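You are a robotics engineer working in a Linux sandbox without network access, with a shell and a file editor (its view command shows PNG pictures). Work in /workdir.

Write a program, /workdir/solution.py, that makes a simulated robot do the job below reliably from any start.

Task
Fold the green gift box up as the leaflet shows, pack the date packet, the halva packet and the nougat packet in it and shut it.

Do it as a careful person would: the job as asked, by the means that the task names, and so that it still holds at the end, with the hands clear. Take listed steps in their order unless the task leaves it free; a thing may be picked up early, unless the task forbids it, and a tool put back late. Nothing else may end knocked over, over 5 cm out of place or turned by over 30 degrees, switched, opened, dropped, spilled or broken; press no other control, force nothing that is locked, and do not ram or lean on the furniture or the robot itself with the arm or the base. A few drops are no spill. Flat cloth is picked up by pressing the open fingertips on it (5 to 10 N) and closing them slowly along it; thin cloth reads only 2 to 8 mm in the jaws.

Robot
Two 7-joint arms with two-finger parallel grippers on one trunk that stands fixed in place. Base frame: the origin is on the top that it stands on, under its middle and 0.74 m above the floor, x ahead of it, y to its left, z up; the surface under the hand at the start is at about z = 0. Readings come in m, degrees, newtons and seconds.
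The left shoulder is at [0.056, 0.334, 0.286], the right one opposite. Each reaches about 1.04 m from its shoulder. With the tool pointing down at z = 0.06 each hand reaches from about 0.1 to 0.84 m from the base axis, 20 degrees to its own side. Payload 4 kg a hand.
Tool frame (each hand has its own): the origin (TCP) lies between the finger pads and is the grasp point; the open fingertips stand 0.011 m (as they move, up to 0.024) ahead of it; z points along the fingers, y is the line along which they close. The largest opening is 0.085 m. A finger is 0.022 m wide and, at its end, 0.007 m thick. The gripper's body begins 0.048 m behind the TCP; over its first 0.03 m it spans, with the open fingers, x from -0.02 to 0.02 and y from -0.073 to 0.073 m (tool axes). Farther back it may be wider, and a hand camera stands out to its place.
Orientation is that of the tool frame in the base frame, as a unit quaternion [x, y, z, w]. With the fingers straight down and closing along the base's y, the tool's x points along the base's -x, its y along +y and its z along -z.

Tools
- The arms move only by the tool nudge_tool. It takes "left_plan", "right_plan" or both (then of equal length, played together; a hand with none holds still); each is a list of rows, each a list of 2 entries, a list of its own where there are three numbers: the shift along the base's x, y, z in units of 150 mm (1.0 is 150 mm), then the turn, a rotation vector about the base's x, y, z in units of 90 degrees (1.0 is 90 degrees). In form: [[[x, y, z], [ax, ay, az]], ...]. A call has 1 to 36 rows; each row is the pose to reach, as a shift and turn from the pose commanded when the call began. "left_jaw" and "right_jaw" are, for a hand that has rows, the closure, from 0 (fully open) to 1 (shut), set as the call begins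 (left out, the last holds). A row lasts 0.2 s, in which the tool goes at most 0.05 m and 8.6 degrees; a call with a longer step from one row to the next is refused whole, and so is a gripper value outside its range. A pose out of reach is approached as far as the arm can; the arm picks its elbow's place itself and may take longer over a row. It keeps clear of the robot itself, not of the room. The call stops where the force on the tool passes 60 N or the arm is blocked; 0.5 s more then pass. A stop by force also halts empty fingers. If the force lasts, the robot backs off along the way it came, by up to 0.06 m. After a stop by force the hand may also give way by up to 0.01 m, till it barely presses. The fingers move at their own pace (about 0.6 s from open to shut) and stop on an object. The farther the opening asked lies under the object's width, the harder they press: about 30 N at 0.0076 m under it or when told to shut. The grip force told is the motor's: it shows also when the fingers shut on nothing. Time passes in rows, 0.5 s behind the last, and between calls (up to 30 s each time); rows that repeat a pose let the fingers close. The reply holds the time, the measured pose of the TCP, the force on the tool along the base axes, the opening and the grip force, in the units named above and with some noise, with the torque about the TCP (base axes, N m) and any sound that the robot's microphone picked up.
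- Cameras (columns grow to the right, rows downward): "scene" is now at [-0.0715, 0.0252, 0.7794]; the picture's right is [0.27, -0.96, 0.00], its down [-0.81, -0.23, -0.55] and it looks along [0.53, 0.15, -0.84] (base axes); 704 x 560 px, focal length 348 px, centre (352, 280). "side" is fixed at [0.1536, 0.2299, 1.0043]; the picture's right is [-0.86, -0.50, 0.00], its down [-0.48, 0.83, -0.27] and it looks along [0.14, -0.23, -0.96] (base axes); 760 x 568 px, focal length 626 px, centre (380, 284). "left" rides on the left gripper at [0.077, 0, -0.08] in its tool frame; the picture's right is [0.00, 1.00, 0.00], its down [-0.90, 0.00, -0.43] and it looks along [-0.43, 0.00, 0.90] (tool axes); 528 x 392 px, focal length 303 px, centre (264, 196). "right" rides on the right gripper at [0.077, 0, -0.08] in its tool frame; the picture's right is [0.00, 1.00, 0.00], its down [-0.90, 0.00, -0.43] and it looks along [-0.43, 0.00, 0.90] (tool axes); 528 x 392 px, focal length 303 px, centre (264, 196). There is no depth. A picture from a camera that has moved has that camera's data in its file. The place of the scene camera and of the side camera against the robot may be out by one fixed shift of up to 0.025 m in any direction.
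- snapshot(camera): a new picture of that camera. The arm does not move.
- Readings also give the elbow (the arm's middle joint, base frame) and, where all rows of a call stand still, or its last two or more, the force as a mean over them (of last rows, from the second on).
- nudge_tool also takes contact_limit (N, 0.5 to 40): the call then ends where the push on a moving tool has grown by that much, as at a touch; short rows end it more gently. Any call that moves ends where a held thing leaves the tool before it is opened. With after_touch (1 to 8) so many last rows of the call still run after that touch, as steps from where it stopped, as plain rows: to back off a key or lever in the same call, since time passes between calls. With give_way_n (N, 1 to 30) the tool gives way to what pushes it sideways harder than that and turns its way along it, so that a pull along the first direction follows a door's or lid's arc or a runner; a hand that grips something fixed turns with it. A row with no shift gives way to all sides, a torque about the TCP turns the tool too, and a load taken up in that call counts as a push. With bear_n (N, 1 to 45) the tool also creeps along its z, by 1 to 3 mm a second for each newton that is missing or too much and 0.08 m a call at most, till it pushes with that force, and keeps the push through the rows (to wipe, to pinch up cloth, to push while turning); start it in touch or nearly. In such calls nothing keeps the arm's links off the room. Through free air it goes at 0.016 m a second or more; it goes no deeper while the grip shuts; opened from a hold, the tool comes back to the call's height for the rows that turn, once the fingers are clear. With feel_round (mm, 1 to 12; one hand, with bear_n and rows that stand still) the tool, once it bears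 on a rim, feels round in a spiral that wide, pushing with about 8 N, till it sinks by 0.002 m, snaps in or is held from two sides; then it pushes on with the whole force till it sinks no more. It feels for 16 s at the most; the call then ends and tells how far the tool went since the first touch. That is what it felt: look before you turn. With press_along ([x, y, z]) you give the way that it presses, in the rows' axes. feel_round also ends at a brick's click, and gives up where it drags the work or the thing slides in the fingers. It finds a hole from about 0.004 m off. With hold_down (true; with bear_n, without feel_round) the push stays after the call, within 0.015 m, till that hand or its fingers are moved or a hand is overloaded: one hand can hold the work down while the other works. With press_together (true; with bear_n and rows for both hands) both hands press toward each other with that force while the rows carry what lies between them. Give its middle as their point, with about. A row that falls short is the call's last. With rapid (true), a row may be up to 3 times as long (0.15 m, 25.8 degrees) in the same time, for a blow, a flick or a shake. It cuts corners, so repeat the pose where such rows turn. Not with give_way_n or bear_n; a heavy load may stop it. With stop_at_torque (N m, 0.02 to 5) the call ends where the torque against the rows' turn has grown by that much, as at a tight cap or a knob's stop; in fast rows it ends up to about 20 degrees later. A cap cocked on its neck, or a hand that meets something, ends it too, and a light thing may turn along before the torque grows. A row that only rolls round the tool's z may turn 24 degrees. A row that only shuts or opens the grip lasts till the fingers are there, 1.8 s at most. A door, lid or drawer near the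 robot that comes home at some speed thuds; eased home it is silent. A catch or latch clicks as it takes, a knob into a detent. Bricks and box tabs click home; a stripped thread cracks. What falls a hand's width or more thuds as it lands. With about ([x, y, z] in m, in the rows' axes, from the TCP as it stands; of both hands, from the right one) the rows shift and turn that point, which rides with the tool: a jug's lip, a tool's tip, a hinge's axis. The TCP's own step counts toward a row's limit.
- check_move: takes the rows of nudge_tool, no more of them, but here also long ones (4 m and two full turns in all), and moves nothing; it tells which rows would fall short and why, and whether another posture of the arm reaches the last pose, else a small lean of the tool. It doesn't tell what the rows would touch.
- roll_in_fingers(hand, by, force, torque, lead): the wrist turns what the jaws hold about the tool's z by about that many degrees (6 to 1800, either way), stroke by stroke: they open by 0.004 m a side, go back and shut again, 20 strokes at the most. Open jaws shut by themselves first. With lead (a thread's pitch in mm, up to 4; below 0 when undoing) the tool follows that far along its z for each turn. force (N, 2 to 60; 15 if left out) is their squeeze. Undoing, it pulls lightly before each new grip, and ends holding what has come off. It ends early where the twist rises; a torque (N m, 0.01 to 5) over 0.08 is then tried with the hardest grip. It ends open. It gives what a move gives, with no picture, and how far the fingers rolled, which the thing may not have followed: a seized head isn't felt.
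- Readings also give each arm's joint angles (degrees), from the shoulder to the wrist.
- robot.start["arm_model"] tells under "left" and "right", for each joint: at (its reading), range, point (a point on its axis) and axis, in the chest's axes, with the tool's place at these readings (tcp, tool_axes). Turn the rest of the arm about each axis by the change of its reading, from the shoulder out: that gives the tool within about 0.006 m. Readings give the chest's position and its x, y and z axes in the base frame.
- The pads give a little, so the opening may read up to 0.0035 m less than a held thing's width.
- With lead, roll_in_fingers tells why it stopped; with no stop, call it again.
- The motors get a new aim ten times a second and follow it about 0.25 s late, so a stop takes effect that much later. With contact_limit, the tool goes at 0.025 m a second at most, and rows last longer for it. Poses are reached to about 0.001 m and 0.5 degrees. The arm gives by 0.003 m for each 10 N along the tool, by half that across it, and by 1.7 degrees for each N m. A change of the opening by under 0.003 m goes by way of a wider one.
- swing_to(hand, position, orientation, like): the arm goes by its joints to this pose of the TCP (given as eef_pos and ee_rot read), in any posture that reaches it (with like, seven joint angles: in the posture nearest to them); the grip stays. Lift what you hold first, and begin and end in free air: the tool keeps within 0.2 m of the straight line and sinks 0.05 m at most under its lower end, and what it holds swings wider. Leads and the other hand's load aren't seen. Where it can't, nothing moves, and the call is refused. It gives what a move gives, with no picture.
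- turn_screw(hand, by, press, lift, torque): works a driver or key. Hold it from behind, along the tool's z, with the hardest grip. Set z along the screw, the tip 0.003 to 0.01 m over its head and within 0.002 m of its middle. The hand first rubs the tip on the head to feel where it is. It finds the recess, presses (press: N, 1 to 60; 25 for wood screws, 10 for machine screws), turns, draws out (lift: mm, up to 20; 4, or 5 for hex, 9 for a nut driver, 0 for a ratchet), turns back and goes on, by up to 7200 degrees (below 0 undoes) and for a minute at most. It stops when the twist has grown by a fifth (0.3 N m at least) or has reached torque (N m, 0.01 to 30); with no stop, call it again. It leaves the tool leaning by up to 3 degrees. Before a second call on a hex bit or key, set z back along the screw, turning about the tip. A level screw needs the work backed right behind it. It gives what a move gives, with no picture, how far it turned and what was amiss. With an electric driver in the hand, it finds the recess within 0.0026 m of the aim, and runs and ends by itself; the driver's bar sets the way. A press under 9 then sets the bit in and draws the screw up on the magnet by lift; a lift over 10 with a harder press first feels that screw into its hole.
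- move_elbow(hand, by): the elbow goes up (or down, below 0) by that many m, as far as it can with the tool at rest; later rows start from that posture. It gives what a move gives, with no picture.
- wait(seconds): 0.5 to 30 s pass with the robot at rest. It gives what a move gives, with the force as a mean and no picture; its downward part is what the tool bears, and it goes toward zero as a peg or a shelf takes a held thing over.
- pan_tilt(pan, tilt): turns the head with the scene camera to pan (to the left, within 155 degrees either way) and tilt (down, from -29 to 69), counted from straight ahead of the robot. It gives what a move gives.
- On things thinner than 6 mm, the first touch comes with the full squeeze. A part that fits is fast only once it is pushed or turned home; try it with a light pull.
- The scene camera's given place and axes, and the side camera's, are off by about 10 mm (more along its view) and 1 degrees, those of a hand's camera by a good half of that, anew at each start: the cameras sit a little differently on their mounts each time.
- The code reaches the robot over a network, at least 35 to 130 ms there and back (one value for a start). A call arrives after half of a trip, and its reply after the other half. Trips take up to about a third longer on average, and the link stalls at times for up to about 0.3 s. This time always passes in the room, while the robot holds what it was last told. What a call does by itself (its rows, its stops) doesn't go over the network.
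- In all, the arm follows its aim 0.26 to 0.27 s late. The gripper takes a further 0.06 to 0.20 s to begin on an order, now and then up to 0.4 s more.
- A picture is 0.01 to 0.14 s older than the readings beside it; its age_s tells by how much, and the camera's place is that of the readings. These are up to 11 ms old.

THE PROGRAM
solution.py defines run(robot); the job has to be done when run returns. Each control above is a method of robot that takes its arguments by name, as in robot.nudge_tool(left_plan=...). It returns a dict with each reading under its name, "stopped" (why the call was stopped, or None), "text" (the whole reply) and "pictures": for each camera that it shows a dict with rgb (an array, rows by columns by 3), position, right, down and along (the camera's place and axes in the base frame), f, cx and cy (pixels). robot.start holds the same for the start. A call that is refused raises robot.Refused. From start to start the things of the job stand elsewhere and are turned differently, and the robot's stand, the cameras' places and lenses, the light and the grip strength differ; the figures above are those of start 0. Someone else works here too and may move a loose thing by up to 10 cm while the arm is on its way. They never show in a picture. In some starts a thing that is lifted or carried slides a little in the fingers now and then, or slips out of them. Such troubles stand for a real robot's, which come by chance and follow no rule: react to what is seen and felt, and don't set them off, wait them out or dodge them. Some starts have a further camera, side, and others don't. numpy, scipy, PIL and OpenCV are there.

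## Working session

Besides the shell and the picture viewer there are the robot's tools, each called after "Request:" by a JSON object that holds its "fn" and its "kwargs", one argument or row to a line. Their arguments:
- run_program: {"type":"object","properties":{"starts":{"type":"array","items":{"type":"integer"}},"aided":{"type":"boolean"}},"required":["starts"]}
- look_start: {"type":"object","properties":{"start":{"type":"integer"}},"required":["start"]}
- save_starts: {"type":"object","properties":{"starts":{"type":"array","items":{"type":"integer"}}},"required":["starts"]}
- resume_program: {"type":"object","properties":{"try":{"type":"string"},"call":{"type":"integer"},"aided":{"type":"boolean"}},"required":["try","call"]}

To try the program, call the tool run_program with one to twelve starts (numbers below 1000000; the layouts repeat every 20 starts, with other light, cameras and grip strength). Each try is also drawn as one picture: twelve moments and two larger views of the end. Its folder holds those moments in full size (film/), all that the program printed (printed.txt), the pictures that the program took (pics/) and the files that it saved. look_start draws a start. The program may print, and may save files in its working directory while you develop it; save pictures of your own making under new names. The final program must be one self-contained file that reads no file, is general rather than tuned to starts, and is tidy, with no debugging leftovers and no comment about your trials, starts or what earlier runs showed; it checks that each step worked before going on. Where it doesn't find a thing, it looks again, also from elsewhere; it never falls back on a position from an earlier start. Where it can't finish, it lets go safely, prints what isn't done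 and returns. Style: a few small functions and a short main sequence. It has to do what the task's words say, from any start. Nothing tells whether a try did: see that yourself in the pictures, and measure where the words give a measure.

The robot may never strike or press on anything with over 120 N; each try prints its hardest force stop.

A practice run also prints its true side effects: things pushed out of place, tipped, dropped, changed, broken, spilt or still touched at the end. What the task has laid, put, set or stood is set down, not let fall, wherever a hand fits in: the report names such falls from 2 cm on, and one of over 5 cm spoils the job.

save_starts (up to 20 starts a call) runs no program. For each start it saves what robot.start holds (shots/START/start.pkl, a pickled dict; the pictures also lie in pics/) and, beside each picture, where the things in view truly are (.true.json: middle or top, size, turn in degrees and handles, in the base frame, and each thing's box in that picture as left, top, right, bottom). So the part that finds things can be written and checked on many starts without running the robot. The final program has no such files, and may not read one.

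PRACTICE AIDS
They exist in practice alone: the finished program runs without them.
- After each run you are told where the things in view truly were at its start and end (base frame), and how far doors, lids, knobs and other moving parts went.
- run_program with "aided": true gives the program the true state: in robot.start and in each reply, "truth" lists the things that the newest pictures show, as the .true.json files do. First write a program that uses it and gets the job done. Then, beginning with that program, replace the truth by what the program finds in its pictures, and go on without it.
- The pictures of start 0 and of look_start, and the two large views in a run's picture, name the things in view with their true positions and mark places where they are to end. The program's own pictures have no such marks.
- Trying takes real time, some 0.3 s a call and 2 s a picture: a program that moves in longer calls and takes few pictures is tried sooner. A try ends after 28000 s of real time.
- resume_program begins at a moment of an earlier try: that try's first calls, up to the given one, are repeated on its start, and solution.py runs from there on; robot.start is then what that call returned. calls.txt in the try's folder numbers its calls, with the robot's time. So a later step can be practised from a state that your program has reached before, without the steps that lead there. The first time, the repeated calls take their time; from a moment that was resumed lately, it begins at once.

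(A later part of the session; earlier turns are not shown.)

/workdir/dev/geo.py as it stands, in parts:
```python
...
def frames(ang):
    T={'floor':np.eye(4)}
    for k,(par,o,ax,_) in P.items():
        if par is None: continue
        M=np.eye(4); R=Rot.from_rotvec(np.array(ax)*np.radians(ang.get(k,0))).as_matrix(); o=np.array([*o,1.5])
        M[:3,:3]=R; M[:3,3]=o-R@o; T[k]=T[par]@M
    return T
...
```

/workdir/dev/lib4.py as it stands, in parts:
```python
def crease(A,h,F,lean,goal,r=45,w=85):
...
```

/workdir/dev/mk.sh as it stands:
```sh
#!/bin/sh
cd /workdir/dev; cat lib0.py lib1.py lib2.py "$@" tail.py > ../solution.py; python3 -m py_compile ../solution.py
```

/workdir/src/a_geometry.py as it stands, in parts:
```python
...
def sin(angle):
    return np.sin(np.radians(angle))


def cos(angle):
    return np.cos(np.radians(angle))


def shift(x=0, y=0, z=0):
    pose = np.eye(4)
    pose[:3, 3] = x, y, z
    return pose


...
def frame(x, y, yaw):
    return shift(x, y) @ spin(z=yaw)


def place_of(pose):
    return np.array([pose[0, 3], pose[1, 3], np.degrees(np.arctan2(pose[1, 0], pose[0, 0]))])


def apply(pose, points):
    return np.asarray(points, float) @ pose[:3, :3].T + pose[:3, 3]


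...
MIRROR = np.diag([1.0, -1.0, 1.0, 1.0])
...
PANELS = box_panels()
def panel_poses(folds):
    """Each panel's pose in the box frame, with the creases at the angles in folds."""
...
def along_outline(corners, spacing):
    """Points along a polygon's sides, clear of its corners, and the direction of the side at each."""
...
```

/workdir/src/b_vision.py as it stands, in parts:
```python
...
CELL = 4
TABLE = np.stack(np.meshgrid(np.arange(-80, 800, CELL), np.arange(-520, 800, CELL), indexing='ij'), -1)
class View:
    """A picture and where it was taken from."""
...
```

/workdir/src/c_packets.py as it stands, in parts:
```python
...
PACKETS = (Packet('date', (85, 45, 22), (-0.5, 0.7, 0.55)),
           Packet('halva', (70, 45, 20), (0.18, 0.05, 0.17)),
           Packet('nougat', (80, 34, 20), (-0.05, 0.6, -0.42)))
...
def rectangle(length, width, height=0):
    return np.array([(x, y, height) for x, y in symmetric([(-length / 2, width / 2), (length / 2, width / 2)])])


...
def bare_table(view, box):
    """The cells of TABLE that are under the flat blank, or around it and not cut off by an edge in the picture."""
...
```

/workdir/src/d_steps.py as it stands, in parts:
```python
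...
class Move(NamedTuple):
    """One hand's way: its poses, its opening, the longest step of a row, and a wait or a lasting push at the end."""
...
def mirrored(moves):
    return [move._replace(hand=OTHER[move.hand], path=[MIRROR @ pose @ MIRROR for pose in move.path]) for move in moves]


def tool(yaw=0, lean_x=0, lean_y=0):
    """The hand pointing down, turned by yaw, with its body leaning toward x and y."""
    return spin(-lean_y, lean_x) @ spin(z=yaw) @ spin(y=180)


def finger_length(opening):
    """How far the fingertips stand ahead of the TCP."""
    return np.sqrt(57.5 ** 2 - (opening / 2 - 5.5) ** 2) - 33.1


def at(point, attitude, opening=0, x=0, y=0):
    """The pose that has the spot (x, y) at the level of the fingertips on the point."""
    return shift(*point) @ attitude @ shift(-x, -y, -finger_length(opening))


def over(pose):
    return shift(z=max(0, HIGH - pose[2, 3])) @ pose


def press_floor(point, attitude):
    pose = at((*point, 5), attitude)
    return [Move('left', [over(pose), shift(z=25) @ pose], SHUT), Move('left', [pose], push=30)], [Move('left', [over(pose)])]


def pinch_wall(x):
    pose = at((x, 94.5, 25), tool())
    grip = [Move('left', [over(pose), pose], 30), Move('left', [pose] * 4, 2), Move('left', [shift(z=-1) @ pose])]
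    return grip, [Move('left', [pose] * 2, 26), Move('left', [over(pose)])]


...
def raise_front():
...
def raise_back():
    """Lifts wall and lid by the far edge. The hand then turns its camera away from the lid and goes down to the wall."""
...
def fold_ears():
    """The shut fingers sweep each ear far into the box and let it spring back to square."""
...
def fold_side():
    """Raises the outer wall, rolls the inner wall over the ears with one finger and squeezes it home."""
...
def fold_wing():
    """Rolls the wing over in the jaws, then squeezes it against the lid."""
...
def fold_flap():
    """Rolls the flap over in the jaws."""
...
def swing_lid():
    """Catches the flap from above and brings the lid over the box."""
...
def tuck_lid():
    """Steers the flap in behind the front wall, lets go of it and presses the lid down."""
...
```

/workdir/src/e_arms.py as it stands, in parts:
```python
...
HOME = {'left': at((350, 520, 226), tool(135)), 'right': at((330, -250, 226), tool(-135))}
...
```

View /workdir/v/pk.png

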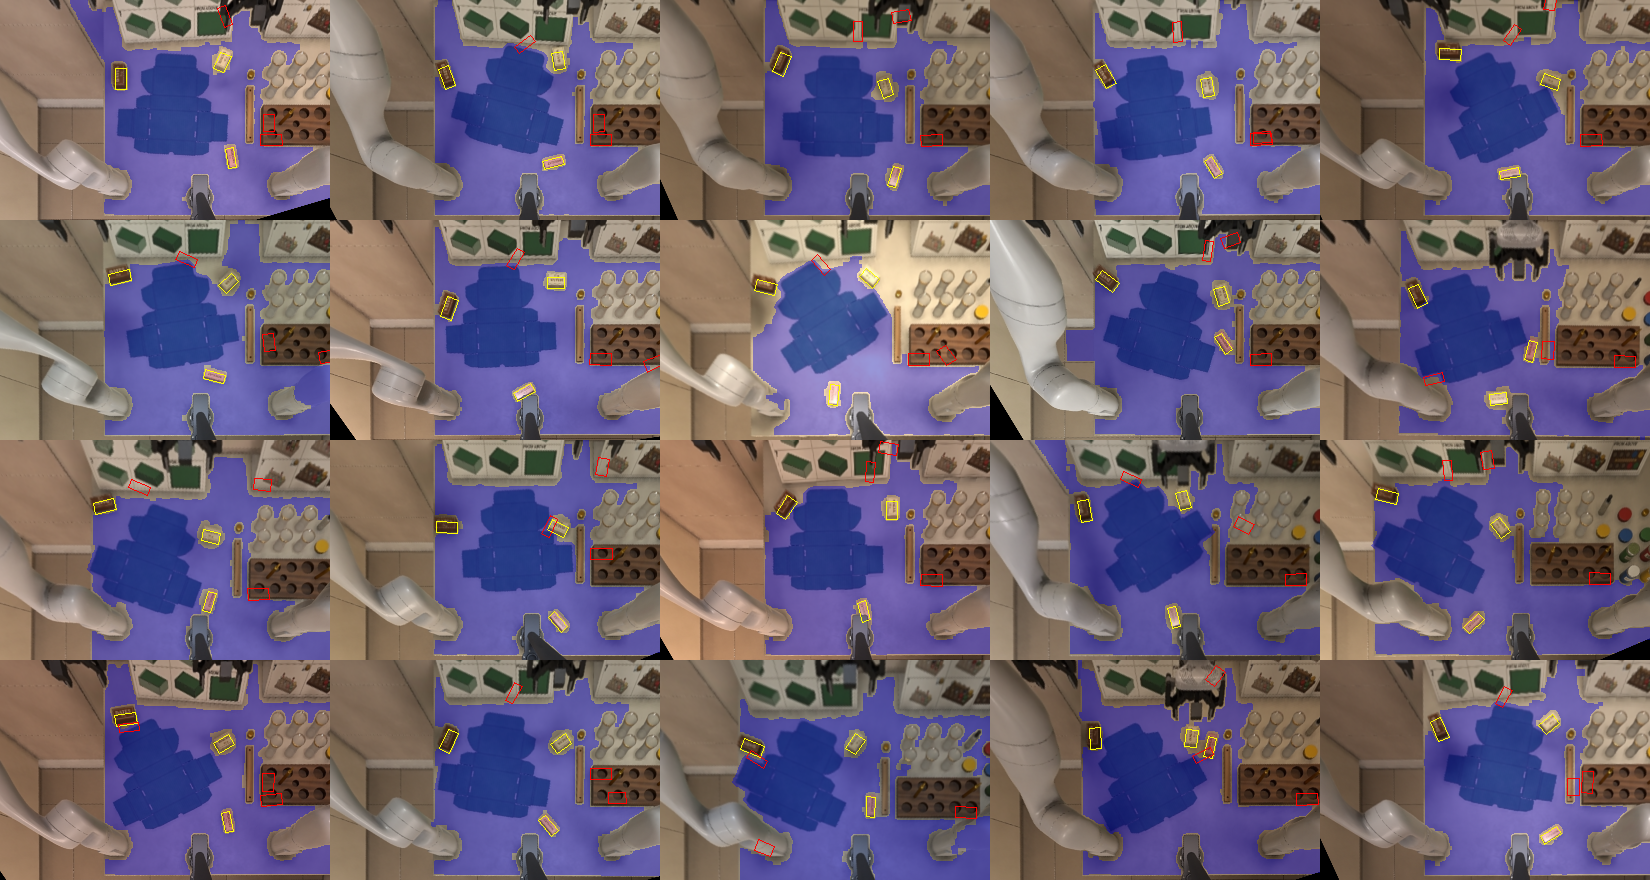

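```bash
cd /workdir/src; python3 - <<'E'
s=open('d_steps.py').read()
s+='''

def cage_blank():
    """Both hands' shut fingers in the notches between the back ears and the wings."""
    pose = at((123.5, 124.5, 0), tool(90))
    moves = [Move('left', [over(pose), shift(z=12) @ pose, pose], 0)]
    return moves + mirrored(moves)


def pinch_front():
    pose = at((-59, -30, 32), tool(-90))
    return [Move('right', [over(pose), pose], 26), Move('right', [pose] * 4, 0)]


class Step(NamedTuple):
    """A step of the leaflet: how one hand holds the box, what follows, and the creases' angles that it leaves."""
    name: str
    hold: list
    work: list
    folds: dict


def step(name, holding, work, folds, side='left'):
    """Steps are written for the left of the box; those on the right are their mirror images."""
    hold, work = holding[0], [*work, *holding[1]]
    if side == 'right':
        hold, work = mirrored(hold), mirrored(work)
    return Step(name.format(side), hold, work, {crease.format(side): angle for crease, angle in folds.items()})


def by_right(holding):
    return [mirrored(moves) for moves in holding]


ON_FLOOR = press_floor((0, 55), tool(265, 5, 12))
EARS = {'{} front ear': 90, '{} back ear': 90}
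SIDE = {'{} outer': 90, '{} top': 90, '{} inner': 90}
FOLDING = (
    (step('raise the front wall', press_floor((22, 0), tool(180, 12)), raise_front(), {'front': 90}),
     step('raise the back wall', by_right(press_floor((-28, 0), tool())), raise_back(), {'back': 86, 'lid': -38})),
    (step('fold the {} ears in', by_right(ON_FLOOR), fold_ears(), EARS),
     step('fold the {} ears in', by_right(ON_FLOOR), fold_ears(), EARS, 'right'),
     step('fold the {} side', by_right(ON_FLOOR), fold_side(), SIDE, 'right')),
    (step('fold the {} side', by_right(pinch_wall(0)), fold_side(), SIDE),),
    (step('fold the {} wing', by_right(pinch_wall(0)), fold_wing(), {'{} wing': 97}),),
    (step('fold the {} wing', by_right(pinch_wall(0)), fold_wing(), {'{} wing': 97}, 'right'),
     step('fold the flap', pinch_wall(-35), fold_flap(), {'flap': 53})))
SHUTTING = (Step('shut the lid', pinch_wall(-35)[0], [*swing_lid(), *pinch_wall(-35)[1], *tuck_lid()], {'lid': 92, 'flap': 90}),)
'''
open('d_steps.py','w').write(s)
E
cat > f_plan.py <<'E'


# ---------------------------------------------------------------- choosing places

SHOULDER = np.array([58, 334, 286])
UPPER_ARM, FOREARM, WRIST = 420.8, 314.3, 309


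def unit(vectors):
    return vectors / np.linalg.norm(vectors, axis=-1, keepdims=True)


def reach_margin(hand, paths):
    """How far the elbow and wrist joints stay from their ends along each path from home and back, in about degrees."""
    home = np.broadcast_to(HOME[hand], (len(paths), 1, 4, 4))
    paths = np.concatenate([home, paths, home], axis=1)
    x, y, z, tcp = np.moveaxis((paths if hand == 'left' else MIRROR @ paths @ MIRROR)[..., :3, :].astype(np.float32), -1, 0)
    wrist = tcp - WRIST * z - SHOULDER
    stretch, ahead = np.linalg.norm(wrist, axis=-1), unit(wrist)
    outward = unit(np.cross([0, 0, 1], ahead))
    upward = np.cross(ahead, outward)
    bend = np.clip((stretch ** 2 + FOREARM ** 2 - UPPER_ARM ** 2) / (2 * stretch * FOREARM), -1, 1)[..., None]
    margins = []
    for swivel in (-25, 10, 50):
        forearm = bend * ahead - np.sqrt(1 - bend ** 2) * (cos(swivel) * upward + sin(swivel) * outward)
        along_x, along_y, along_z = ((forearm * axis).sum(axis=-1) for axis in (x, y, z))
        pitch, roll = np.degrees([np.arccos(np.clip(along_z, -1, 1)), np.unwrap(np.arctan2(along_y, along_x))])
        margins.append(np.minimum(117 - pitch, 175 - abs(roll)))
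    return np.min([np.max(margins, axis=0), (stretch - 245) / 5, (715 - stretch) / 5], axis=(0, 2))


def hand_points(opening):
    """Points on the fingertips, the knuckles, the body and the camera, in the tool frame."""
    parts = (rectangle(22, opening + 14, finger_length(opening)), rectangle(40, 122 + opening / 3.5, -63),
             rectangle(76, 76, -70), rectangle(30, 40, -50) + (80, 0, 0))
    return np.vstack([np.vstack([corners, along_outline(corners, 30)[0]]) for corners in parts])


def thinned(points):
    """The lowest of the points in each square centimetre."""
    points = points[np.argsort(points[:, 2])]
    return points[np.unique(points[:, :2] // 10, axis=0, return_index=True)[1]]


def swept(moves):
    points, opening = [], 0
    for move in moves:
        opening = opening if move.opening is None else move.opening
        points += [apply(pose, hand_points(opening)) for pose in move.path]
    points = np.vstack(points)
    return thinned(points[points[:, 2] < 200])


def box_points(folds):
    sides = [apply(pose, along_outline(np.array([(x, y, 0) for x, y in PANELS[name][3]]), 8)[0]) for name, pose in panel_poses(folds).items()]
    return thinned(np.vstack(sides))


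def cells_under(points):
    """The cells of TABLE inside the points' convex outline."""
    mask = np.zeros(TABLE.shape[:2], np.uint8)
    corners = np.round((points[:, 1::-1] - TABLE[0, 0, ::-1]) / CELL).astype(np.int32)
    return cv2.fillConvexPoly(mask, cv2.convexHull(corners), 1) > 0


def distance_to(cells):
    """Each cell's distance from the marked ones; below zero inside them."""
    return CELL * (ndimage.distance_transform_edt(~cells) - ndimage.distance_transform_edt(cells)).astype(np.float32)


def room(distances, poses, points, height=25, slope=0.6):
    """For each pose, how far the points stay from things that are that high at their rim and rise inward."""
    flat = np.einsum('pij,nj->pni', poses[:, :2, :2], points[:, :2]) + poses[:, None, :2, 3]
    cells = ((flat - TABLE[0, 0]) / CELL)[..., ::-1].astype(np.float32)
    away = cv2.remap(distances, cells, None, cv2.INTER_LINEAR, borderMode=cv2.BORDER_REPLICATE)
    return (away + slope * np.maximum(points[:, 2] - height, 0)).min(axis=1)


def shortfall(margin, wanted):
    return 4 * np.maximum(0, 1 - margin / wanted) ** 2


MAST = distance_to(cells_under(rectangle(95, 56) + (20, 0, 0)))


def risk(moves, poses, things):
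    """How near the moves come to the arms' limits, to the mast and to things on the table, if made in each of the frames."""
    points = swept(moves)
    total = shortfall(room(things, poses, points), 10) + shortfall(room(MAST, poses, points, height=np.inf), 15)
    for hand in {move.hand for move in moves}:
        path = np.array([pose for move in moves if move.hand == hand for pose in move.path[::-2][::-1]])
        total += shortfall(reach_margin(hand, poses[:, None] @ path), 8)
    return total


def footprint(packet):
    return cells_under(apply(packet.pose, rectangle(*packet.size)))


def choose_place(box, folds, moves, things, packets):
    """The pose to bring the box to for the moves, and the points that the box and the hands pass on the way and there."""
    places = np.array([place_of(box), *itertools.product(range(240, 441, 15), range(-40, 401, 20), range(-36, 37, 9))])
    poses = np.array([frame(*place) for place in places])
    halfway = np.array([frame(*place) for place in (places + places[0]) / 2])
    outline, hands = box_points(folds), swept(moves)
    travel = np.linalg.norm((places - places[0]) * (1, 1, 3), axis=1)
    cost = risk(moves, poses, things) + (travel > 0) * (0.6 + travel / 250 + risk(pinch_front() if folds else cage_blank(), poses, things))
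    for way in (halfway, poses):
        cost += (travel > 0) * shortfall(room(things, way, outline), 8)
    for packet in packets:
        distances = distance_to(footprint(packet))
        nearest = np.min([room(distances, halfway, outline), room(distances, poses, outline), room(distances, poses, hands)], axis=0)
        cost += np.minimum(shortfall(nearest, 12), 1.5)
    best = cost.argmin()
    choose_place.cost = cost[best]
    return poses[best], np.vstack([apply(halfway[best], outline), apply(poses[best], outline), apply(poses[best], hands)])
E
cat > t_plan.py <<'E'
import sys,pickle,time
exec(''.join(open(f).read() for f in('a_geometry.py','b_vision.py','c_packets.py','d_steps.py','e_arms.py','f_plan.py')))
np.set_printoptions(precision=0,suppress=True,linewidth=200)
D=pickle.load(open('/tmp/D.pkl','rb')); ims=[]
for n in map(int,sys.argv[1:]):
    d=D[n]; v=View(d['pic'],'scene',d['mount']); bare=bare_table(v,d['box']); P=[p._replace(pose=d['packets'][p.name]) for p in PACKETS]
    for p in P:
        top=apply(p.pose,rectangle(*p.size)); e=v.pose[:3,3]; bare|=ndimage.binary_dilation(cells_under(np.vstack([top,e+(top-e)*e[2]/(e[2]-p.size[2])])),iterations=5)
    things=distance_to(ndimage.binary_opening(~bare,np.ones((4,4)))); box=d['box']; folds={}; out='%2d %s'%(n,place_of(box)); t=time.time()
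    for stage in FOLDING+(SHUTTING,):
        new,pts=choose_place(box,folds,[m for s in stage for m in s.hold+s.work],things,P)
        blk=[p for p in P if room(distance_to(footprint(p)),np.eye(4)[None],pts)[0]<6]; P=[p for p in P if all(p is not b for b in blk)]
        out+=' | %s %.1f%s'%(place_of(new).astype(int) if not np.allclose(new,box) else '=',choose_place.cost,''.join(p.name[0].upper() for p in blk)); box=new
        for s in stage: folds.update(s.folds)
    print(out,'%.0fs'%(time.time()-t),flush=True)
E
python3 t_plan.py 0 1 2 3 4 5 6 7 8 9 > /tmp/a.txt & python3 t_plan.py 10 11 12 13 14 15 16 17 18 19 > /tmp/b.txt; wait; cat /tmp/a.txt /tmp/b.txt
```

```text
 0 [296. 107.  -3.] | [330 100 -36] 41.9DH | [270 100  -9] 24.6N | [285  80 -27] 0.8 | = 0.0 | [300  80 -18] 0.7 | = 0.0 11s
 1 [323.  88. -15.] | [315  60 -36] 43.2HN | [270 100  -9] 23.1 | [285  80 -27] 0.8 | = 0.0 | [300  80 -18] 0.7 | = 0.0 12s
 2 [288.  86.  -1.] | [330 120 -36] 58.8H | [270 100  -9] 23.1 | [285  80 -27] 0.8 | = 0.0 | [300  80 -18] 0.7 | = 0.0 12s
 3 [285. 133.   8.] | [330 100 -36] 34.5H | [270 120  -9] 24.0 | [300 120 -27] 0.8 | = 0.4 | [330 120 -27] 0.7 | = 0.0 11s
 4 [302.  65.  26.] | [345 160 -36] 25.9 | [270 100  -9] 23.2 | [285  80 -27] 0.8 | = 0.0 | [300  80 -18] 0.7 | = 0.0 12s
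 5 [334.  67.   9.] | [345 180 -36] 100.9 | [270 100  -9] 24.7N | [285  80 -27] 0.8 | = 0.0 | [300  80 -18] 0.7 | = 0.0 10s
 6 [326. 113.   2.] | [330 120 -36] 32.9DH | [270  80  -9] 23.7 | [285  80 -27] 0.8 | = 0.0 | [300  80 -18] 0.7 | = 0.0 8s
 7 [347. 102.  32.] | [345 140 -36] 141.3H | [270 120  -9] 43.1 | [285 100 -27] 0.9 | = 0.0 | [315 140 -27] 0.8 | = 0.0 10s
 8 [302. 120. -17.] | [330 120 -36] 31.8H | [270 100  -9] 24.6N | [285  80 -27] 0.8 | = 0.0 | [300  80 -18] 0.7 | = 0.0 9s
 9 [291. 194.  18.] | [330 260 -36] 61.1D | [270 200  -9] 21.4N | [315 200 -18] 0.8 | = 0.5 | [315 160 -27] 0.8 | = 0.0 10s
10 [250. 214. -20.] | [315  60 -36] 105.3HN | [270 180  -9] 21.8 | [285 160 -27] 0.8 | = 0.1 | [315 160 -27] 0.7 | = 0.0 13s
11 [312.  48.   3.] | [330 120 -36] 35.5DH | [270 100  -9] 23.1 | [285  80 -27] 0.8 | = 0.0 | [300  80 -18] 0.7 | = 0.0 11s
12 [315. 125.   1.] | [330 100 -36] 36.5H | [270 100  -9] 24.6N | [285  80 -27] 0.8 | = 0.0 | [300  80 -18] 0.7 | = 0.0 12s
13 [352. 124.  33.] | [330 260 -36] 114.8DH | [270 200  -9] 19.9 | [315 200 -18] 0.8 | = 0.5 | [330 140 -27] 0.9 | = 0.0 10s
14 [325. 358. -26.] | [345 260 -36] 34.1H | [255 240  -9] 58.0 | [315 220 -18] 0.9 | [300 200 -18] 0.7 | [315 160 -27] 0.9 | = 0.0 11s
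15 [278. 127.  27.] | [315  60 -36] 51.7HN | [270 100  -9] 23.3 | [285  80 -27] 0.8 | = 0.0 | [300  80 -18] 0.7 | = 0.0 8s
16 [297. 141.  -9.] | [330 120 -36] 31.6DH | [270 100  -9] 24.6N | [285  80 -27] 0.8 | = 0.0 | [300  80 -18] 0.7 | = 0.0 7s
17 [266. 274. -24.] | [285 260 -36] 106.9DH | [270 200  -9] 21.4N | [315 200 -18] 0.8 | [300 200 -18] 0.7 | [315 160 -27] 0.8 | = 0.0 7s
18 [262. 147.  28.] | [345 200 -36] 102.0DH | [270 180  -9] 21.7 | [285 160 -27] 0.8 | = 0.1 | [315 160 -27] 0.7 | = 0.0 8s
19 [325.  76. -11.] | [330 100 -36] 33.2H | [270 100  -9] 23.1 | [285  80 -27] 0.8 | = 0.0 | [300  80 -18] 0.7 | = 0.0 10s
```

```bash
cd /workdir/src; ls -la; cat mk.sh; cat a_geometry.py b_vision.py
```

```text
total 96
drwxr-xr-x  2 agent agent  4096 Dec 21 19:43 .
drwxr-xr-x 10 agent agent  4096 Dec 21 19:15 ..
-rw-r--r--  1 agent agent  4142 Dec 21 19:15 a_geometry.py
-rw-r--r--  1 agent agent  6251 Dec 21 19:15 b_vision.py
-rw-r--r--  1 agent agent  3501 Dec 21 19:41 c_packets.py
-rw-r--r--  1 agent agent 17502 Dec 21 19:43 d_steps.py
-rw-r--r--  1 agent agent  4415 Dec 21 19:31 e_arms.py
-rw-r--r--  1 agent agent  5649 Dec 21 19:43 f_plan.py
-rwxr-xr-x  1 agent agent   102 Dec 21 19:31 mk.sh
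-rw-r--r--  1 agent agent  1389 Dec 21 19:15 t_fit.py
-rw-r--r--  1 agent agent  1211 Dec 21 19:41 t_pk.py
-rw-r--r--  1 agent agent  1268 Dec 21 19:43 t_plan.py
-rw-r--r--  1 agent agent  1629 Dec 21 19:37 t_prep.py
-rw-r--r--  1 agent agent  2473 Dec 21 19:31 t_reach.py
-rw-r--r--  1 agent agent  1166 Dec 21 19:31 x1.py
-rw-r--r--  1 agent agent  1135 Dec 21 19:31 z_dev.py
#!/bin/sh
cd /workdir/src; cat [a-h]_*.py "$@" > ../solution.py; python3 -m py_compile ../solution.py
"""Fold the green gift box, pack the three packets in it and shut it.

Lengths are in mm, angles in degrees and poses are 4 x 4 matrices. The box frame has its origin under
the middle of the box's floor, x toward the lid, y to the left and z up.
"""
import itertools
import re
from typing import NamedTuple

import cv2
import numpy as np
from scipy import ndimage
from scipy.optimize import least_squares
from scipy.spatial.transform import Rotation


class Trouble(Exception):
    """A step did not work."""


# ---------------------------------------------------------------- geometry

def sin(angle):
    return np.sin(np.radians(angle))


def cos(angle):
    return np.cos(np.radians(angle))


def shift(x=0, y=0, z=0):
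    pose = np.eye(4)
    pose[:3, 3] = x, y, z
    return pose


def spin(x=0, y=0, z=0):
    pose = np.eye(4)
    pose[:3, :3] = Rotation.from_rotvec(np.radians([x, y, z])).as_matrix()
    return pose


def frame(x, y, yaw):
    return shift(x, y) @ spin(z=yaw)


def place_of(pose):
    return np.array([pose[0, 3], pose[1, 3], np.degrees(np.arctan2(pose[1, 0], pose[0, 0]))])


def apply(pose, points):
    return np.asarray(points, float) @ pose[:3, :3].T + pose[:3, 3]


def difference(start, end):
    """The shift and the rotation vector that take one pose to another."""
    return end[:3, 3] - start[:3, 3], np.degrees(Rotation.from_matrix(end[:3, :3] @ start[:3, :3].T).as_rotvec())


def between(start, end, part):
    way, turn = difference(start, end)
    return shift(*(start[:3, 3] + part * way)) @ spin(*(part * turn)) @ shift(*-start[:3, 3]) @ start


MIRROR = np.diag([1.0, -1.0, 1.0, 1.0])
SIGN = {'left': 1, 'right': -1}
OTHER = {'left': 'right', 'right': 'left'}


# ---------------------------------------------------------------- the things

def symmetric(half):
    return half + [(x, -y) for x, y in reversed(half)]


def box_panels():
    """Each panel of the blank: its parent, a point on its crease, the crease's axis and its outline."""
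    panels = {
        'floor': (None, (0, 0), (0, 0), symmetric([(-59, 98), (59, 98)])),
        'front': ('floor', (-59, 0), (0, 1), symmetric([(-116.5, 95), (-59, 95)])),
        'back': ('floor', (59, 0), (0, -1), symmetric([(59, 95), (117, 95)])),
        'lid': ('back', (117, 0), (0, -1), symmetric([(117, 87), (231.5, 87)])),
        'flap': ('lid', (231.5, 0), (0, -1), symmetric([(231.5, 82), (262, 82), (276.6, 76), (282.5, 62)]))}
    ear = [(114.5, 95), (112, 125), (98, 149), (66, 149), (62, 145), (62, 95)]
    for side, sign in SIGN.items():
        for name, parent, crease, outline in (
                ('front ear', 'front', 95, [(-x, y) for x, y in ear]),
                ('back ear', 'back', 95, ear),
                ('outer', 'floor', 98, [(-60, 98), (-60, 156), (60, 156), (60, 98)]),
                ('top', f'{side} outer', 156, [(-56, 156), (-56, 163), (56, 163), (56, 156)]),
                ('inner', f'{side} top', 163, [(-56, 163), (-53, 218.5), (53, 218.5), (56, 163)]),
                ('wing', 'lid', 87, [(120, 87), (123, 100), (135, 115), (167, 135), (207, 135), (223, 87)])):
            panels[f'{side} {name}'] = (parent, (0, sign * crease), (sign, 0), [(x, sign * y) for x, y in outline])
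    return panels


PANELS = box_panels()


def panel_poses(folds):
    """Each panel's pose in the box frame, with the creases at the angles in folds."""
    poses = {None: np.eye(4)}
    for name, (parent, point, axis, _) in PANELS.items():
        turn = spin(*np.multiply(axis, folds.get(name, 0)))
        poses[name] = poses[parent] @ shift(*point, 1.5) @ turn @ shift(-point[0], -point[1], -1.5)
    del poses[None]
    return poses


def along_outline(corners, spacing):
    """Points along a polygon's sides, clear of its corners, and the direction of the side at each."""
    points, directions = [], []
    for a, b in zip(corners, np.roll(corners, -1, axis=0)):
        count = max(1, int(np.linalg.norm(b - a) / spacing))
        points += [a + (b - a) * (k + 0.5) / count for k in range(count)]
        directions += [(b - a) / np.linalg.norm(b - a)] * count
    return np.array(points), np.array(directions)


# ---------------------------------------------------------------- seeing

CELL = 4
TABLE = np.stack(np.meshgrid(np.arange(-80, 800, CELL), np.arange(-520, 800, CELL), indexing='ij'), -1)


class View:
    """A picture and where it was taken from."""

    def __init__(self, picture, camera, mount):
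        self.camera = camera
        self.rgb = cv2.GaussianBlur(picture['rgb'].astype(np.float32), (0, 0), 0.6)
        self.focus, self.centre = picture['f'], np.array([picture['cx'], picture['cy']]) - 0.5
        self.nominal = np.eye(4)
        self.nominal[:3] = np.c_[picture['right'], picture['down'], picture['along'], np.multiply(picture['position'], 1000)]
        self.remount(mount)

    def remount(self, mount):
        self.pose = self.nominal @ shift(*mount[:3]) @ spin(*mount[3:])

    def project(self, points):
        local = apply(np.linalg.inv(self.pose), points)
        return self.centre + self.focus * local[..., :2] / np.maximum(local[..., 2:], 1)

    def sample(self, pixels):
        return cv2.remap(self.rgb, pixels.astype(np.float32), None, cv2.INTER_LINEAR)

    def from_above(self, grid, height):
        return self.sample(self.project(np.dstack([grid, np.full(grid.shape[:2], height)])))


def greenness(rgb):
    """1 for the box's green, -1 for anything else and 0 where it is too dark to tell."""
    red, green, blue = np.moveaxis(rgb, -1, 0)
    is_green = (green - red > 0.1 * (green + red) + 3) & (green > 1.08 * blue)
    return np.where(is_green, 1, np.where(green > 55, -1, 0)).astype(np.float32)


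def faces_seen(view, box, folds):
    """The corners, in the box frame, of that face of each panel which is turned to the camera."""
    eye = apply(np.linalg.inv(box), view.pose[:3, 3])
    faces = {}
    for name, pose in panel_poses(folds).items():
        height = 3 * (apply(np.linalg.inv(pose), eye)[2] > 0)
        faces[name] = apply(pose, [(x, y, height) for x, y in PANELS[name][3]])
    return faces


def silhouette(view, box, folds):
    mask = np.zeros(view.rgb.shape[:2], np.uint8)
    for corners in faces_seen(view, box, folds).values():
        cv2.fillPoly(mask, [np.round(view.project(apply(box, corners)) * 16).astype(np.int32)], 1, shift=4)
    return mask


def search_box(view, box, folds, turns):
    """The pose, among the given turns and all shifts, at which the box covers the picture's green best."""
    pixels = view.project(np.dstack([TABLE, np.full(TABLE.shape[:2], 3)])).astype(np.float32)
    green = greenness(view.sample(pixels))
    around = np.stack(np.meshgrid(*[np.arange(-320, 321, CELL)] * 2, indexing='ij'), -1)
    middle = (len(around) // 2,) * 2
    best = -np.inf
    for turn in turns:
        turned = box @ spin(z=turn)
        shape = np.zeros(around.shape[:2], np.uint8)
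        for corners in faces_seen(view, turned, folds).values():
            eye, corners = view.pose[:3, 3], apply(turned, corners)
            shadow = eye + (corners - eye) * (eye[2] - 3) / (eye[2] - corners[:, 2:]) - box[:3, 3]
            cv2.fillPoly(shape, [np.round(shadow[:, 1::-1] / CELL + middle).astype(np.int32)], 1)
        pattern = 2.0 * shape - cv2.dilate(shape, np.ones((11, 11)))
        score = cv2.filter2D(green, -1, pattern, borderType=cv2.BORDER_CONSTANT)
        if score.max() > best:
            best = score.max()
            found = frame(*TABLE[np.unravel_index(score.argmax(), score.shape)], place_of(turned)[2])
    return found


def box_edges(view, box, folds, reach):
    """Points on the box's firm outline, the pixels at which the picture shows them, and the outline's normals."""
    loose = ('ear', 'lid', 'wing', 'flap') if 'back' in folds else ('front ear',) if folds else ()
    sides = [along_outline(corners, 4) for name, corners in faces_seen(view, box, folds).items() if not name.endswith(loose)]
    points, directions = (np.vstack(part) for part in zip(*sides))
    pixels = view.project(apply(box, points))
    normals = (view.project(apply(box, points + directions)) - pixels) @ [[0, 1], [-1, 0]]
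    normals /= np.linalg.norm(normals, axis=1, keepdims=True)
    steps = np.arange(-reach, reach + 0.1, 0.5)
    lines = (pixels[:, None] + normals[:, None] * steps[:, None]).astype(np.float32)
    covered = cv2.remap(silhouette(view, box, folds), lines, None, cv2.INTER_NEAREST)
    flip = covered[:, -1] == 1
    normals[flip], lines[flip], covered[flip] = -normals[flip], lines[flip, ::-1], covered[flip, ::-1]
    colours = view.sample(lines)
    good = (covered == (steps < 0))[:, abs(steps) > 1.6].all(axis=1)
    good &= (greenness(colours[:, 0]) > 0) & (greenness(colours[:, -1]) < 0)
    level = (colours[..., 1] - colours[..., 0])[good]
    level = (level - level[:, -1:]) / np.maximum(level[:, :1] - level[:, -1:], 1)
    offsets = np.clip(3 * level - 1, 0, 1).sum(axis=1) * 0.5 - reach - 0.25
    return points[good], pixels[good] + normals[good] * offsets[:, None], normals[good]


def fit_box(views, guesses, folds, mounts=()):
    """The box's pose from its outline in the views. Also corrects the mounts of the cameras that are given."""
    values = np.concatenate([place_of(guesses[-1]), *(mounts[camera] for camera in mounts)])
    doubt = np.concatenate([[1e4] * 3, *([15] * 3 + [1] * 3 if camera == 'scene' else [5] * 3 + [0.6] * 3 for camera in mounts)])

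    def misfit(values, edges):
        for camera, mount in zip(mounts, values[3:].reshape(-1, 6)):
            mounts[camera] = mount
            for view in views:
                if view.camera == camera:
                    view.remount(mount)
        gaps = [((view.project(apply(frame(*values[:3]), points)) - pixels) * normals).sum(axis=1)
                for view, (points, pixels, normals) in zip(views, edges)]
        return np.concatenate(gaps + [values / doubt])

    for reach, slack in ((9, 3), (6, 1), (4, 0.4), (4, 0.4)):
        edges = [box_edges(view, guess, folds, reach) for view, guess in zip(views, guesses)]
        values = least_squares(misfit, values, args=(edges,), loss='cauchy', f_scale=slack, x_scale='jac').x
        gaps = misfit(values, edges)
        guesses = [frame(*values[:3])] * len(views)
    if np.sum(abs(gaps) < 1) < 25:
        raise Trouble('the outline of the box is not in sight')
    return guesses[0]
```

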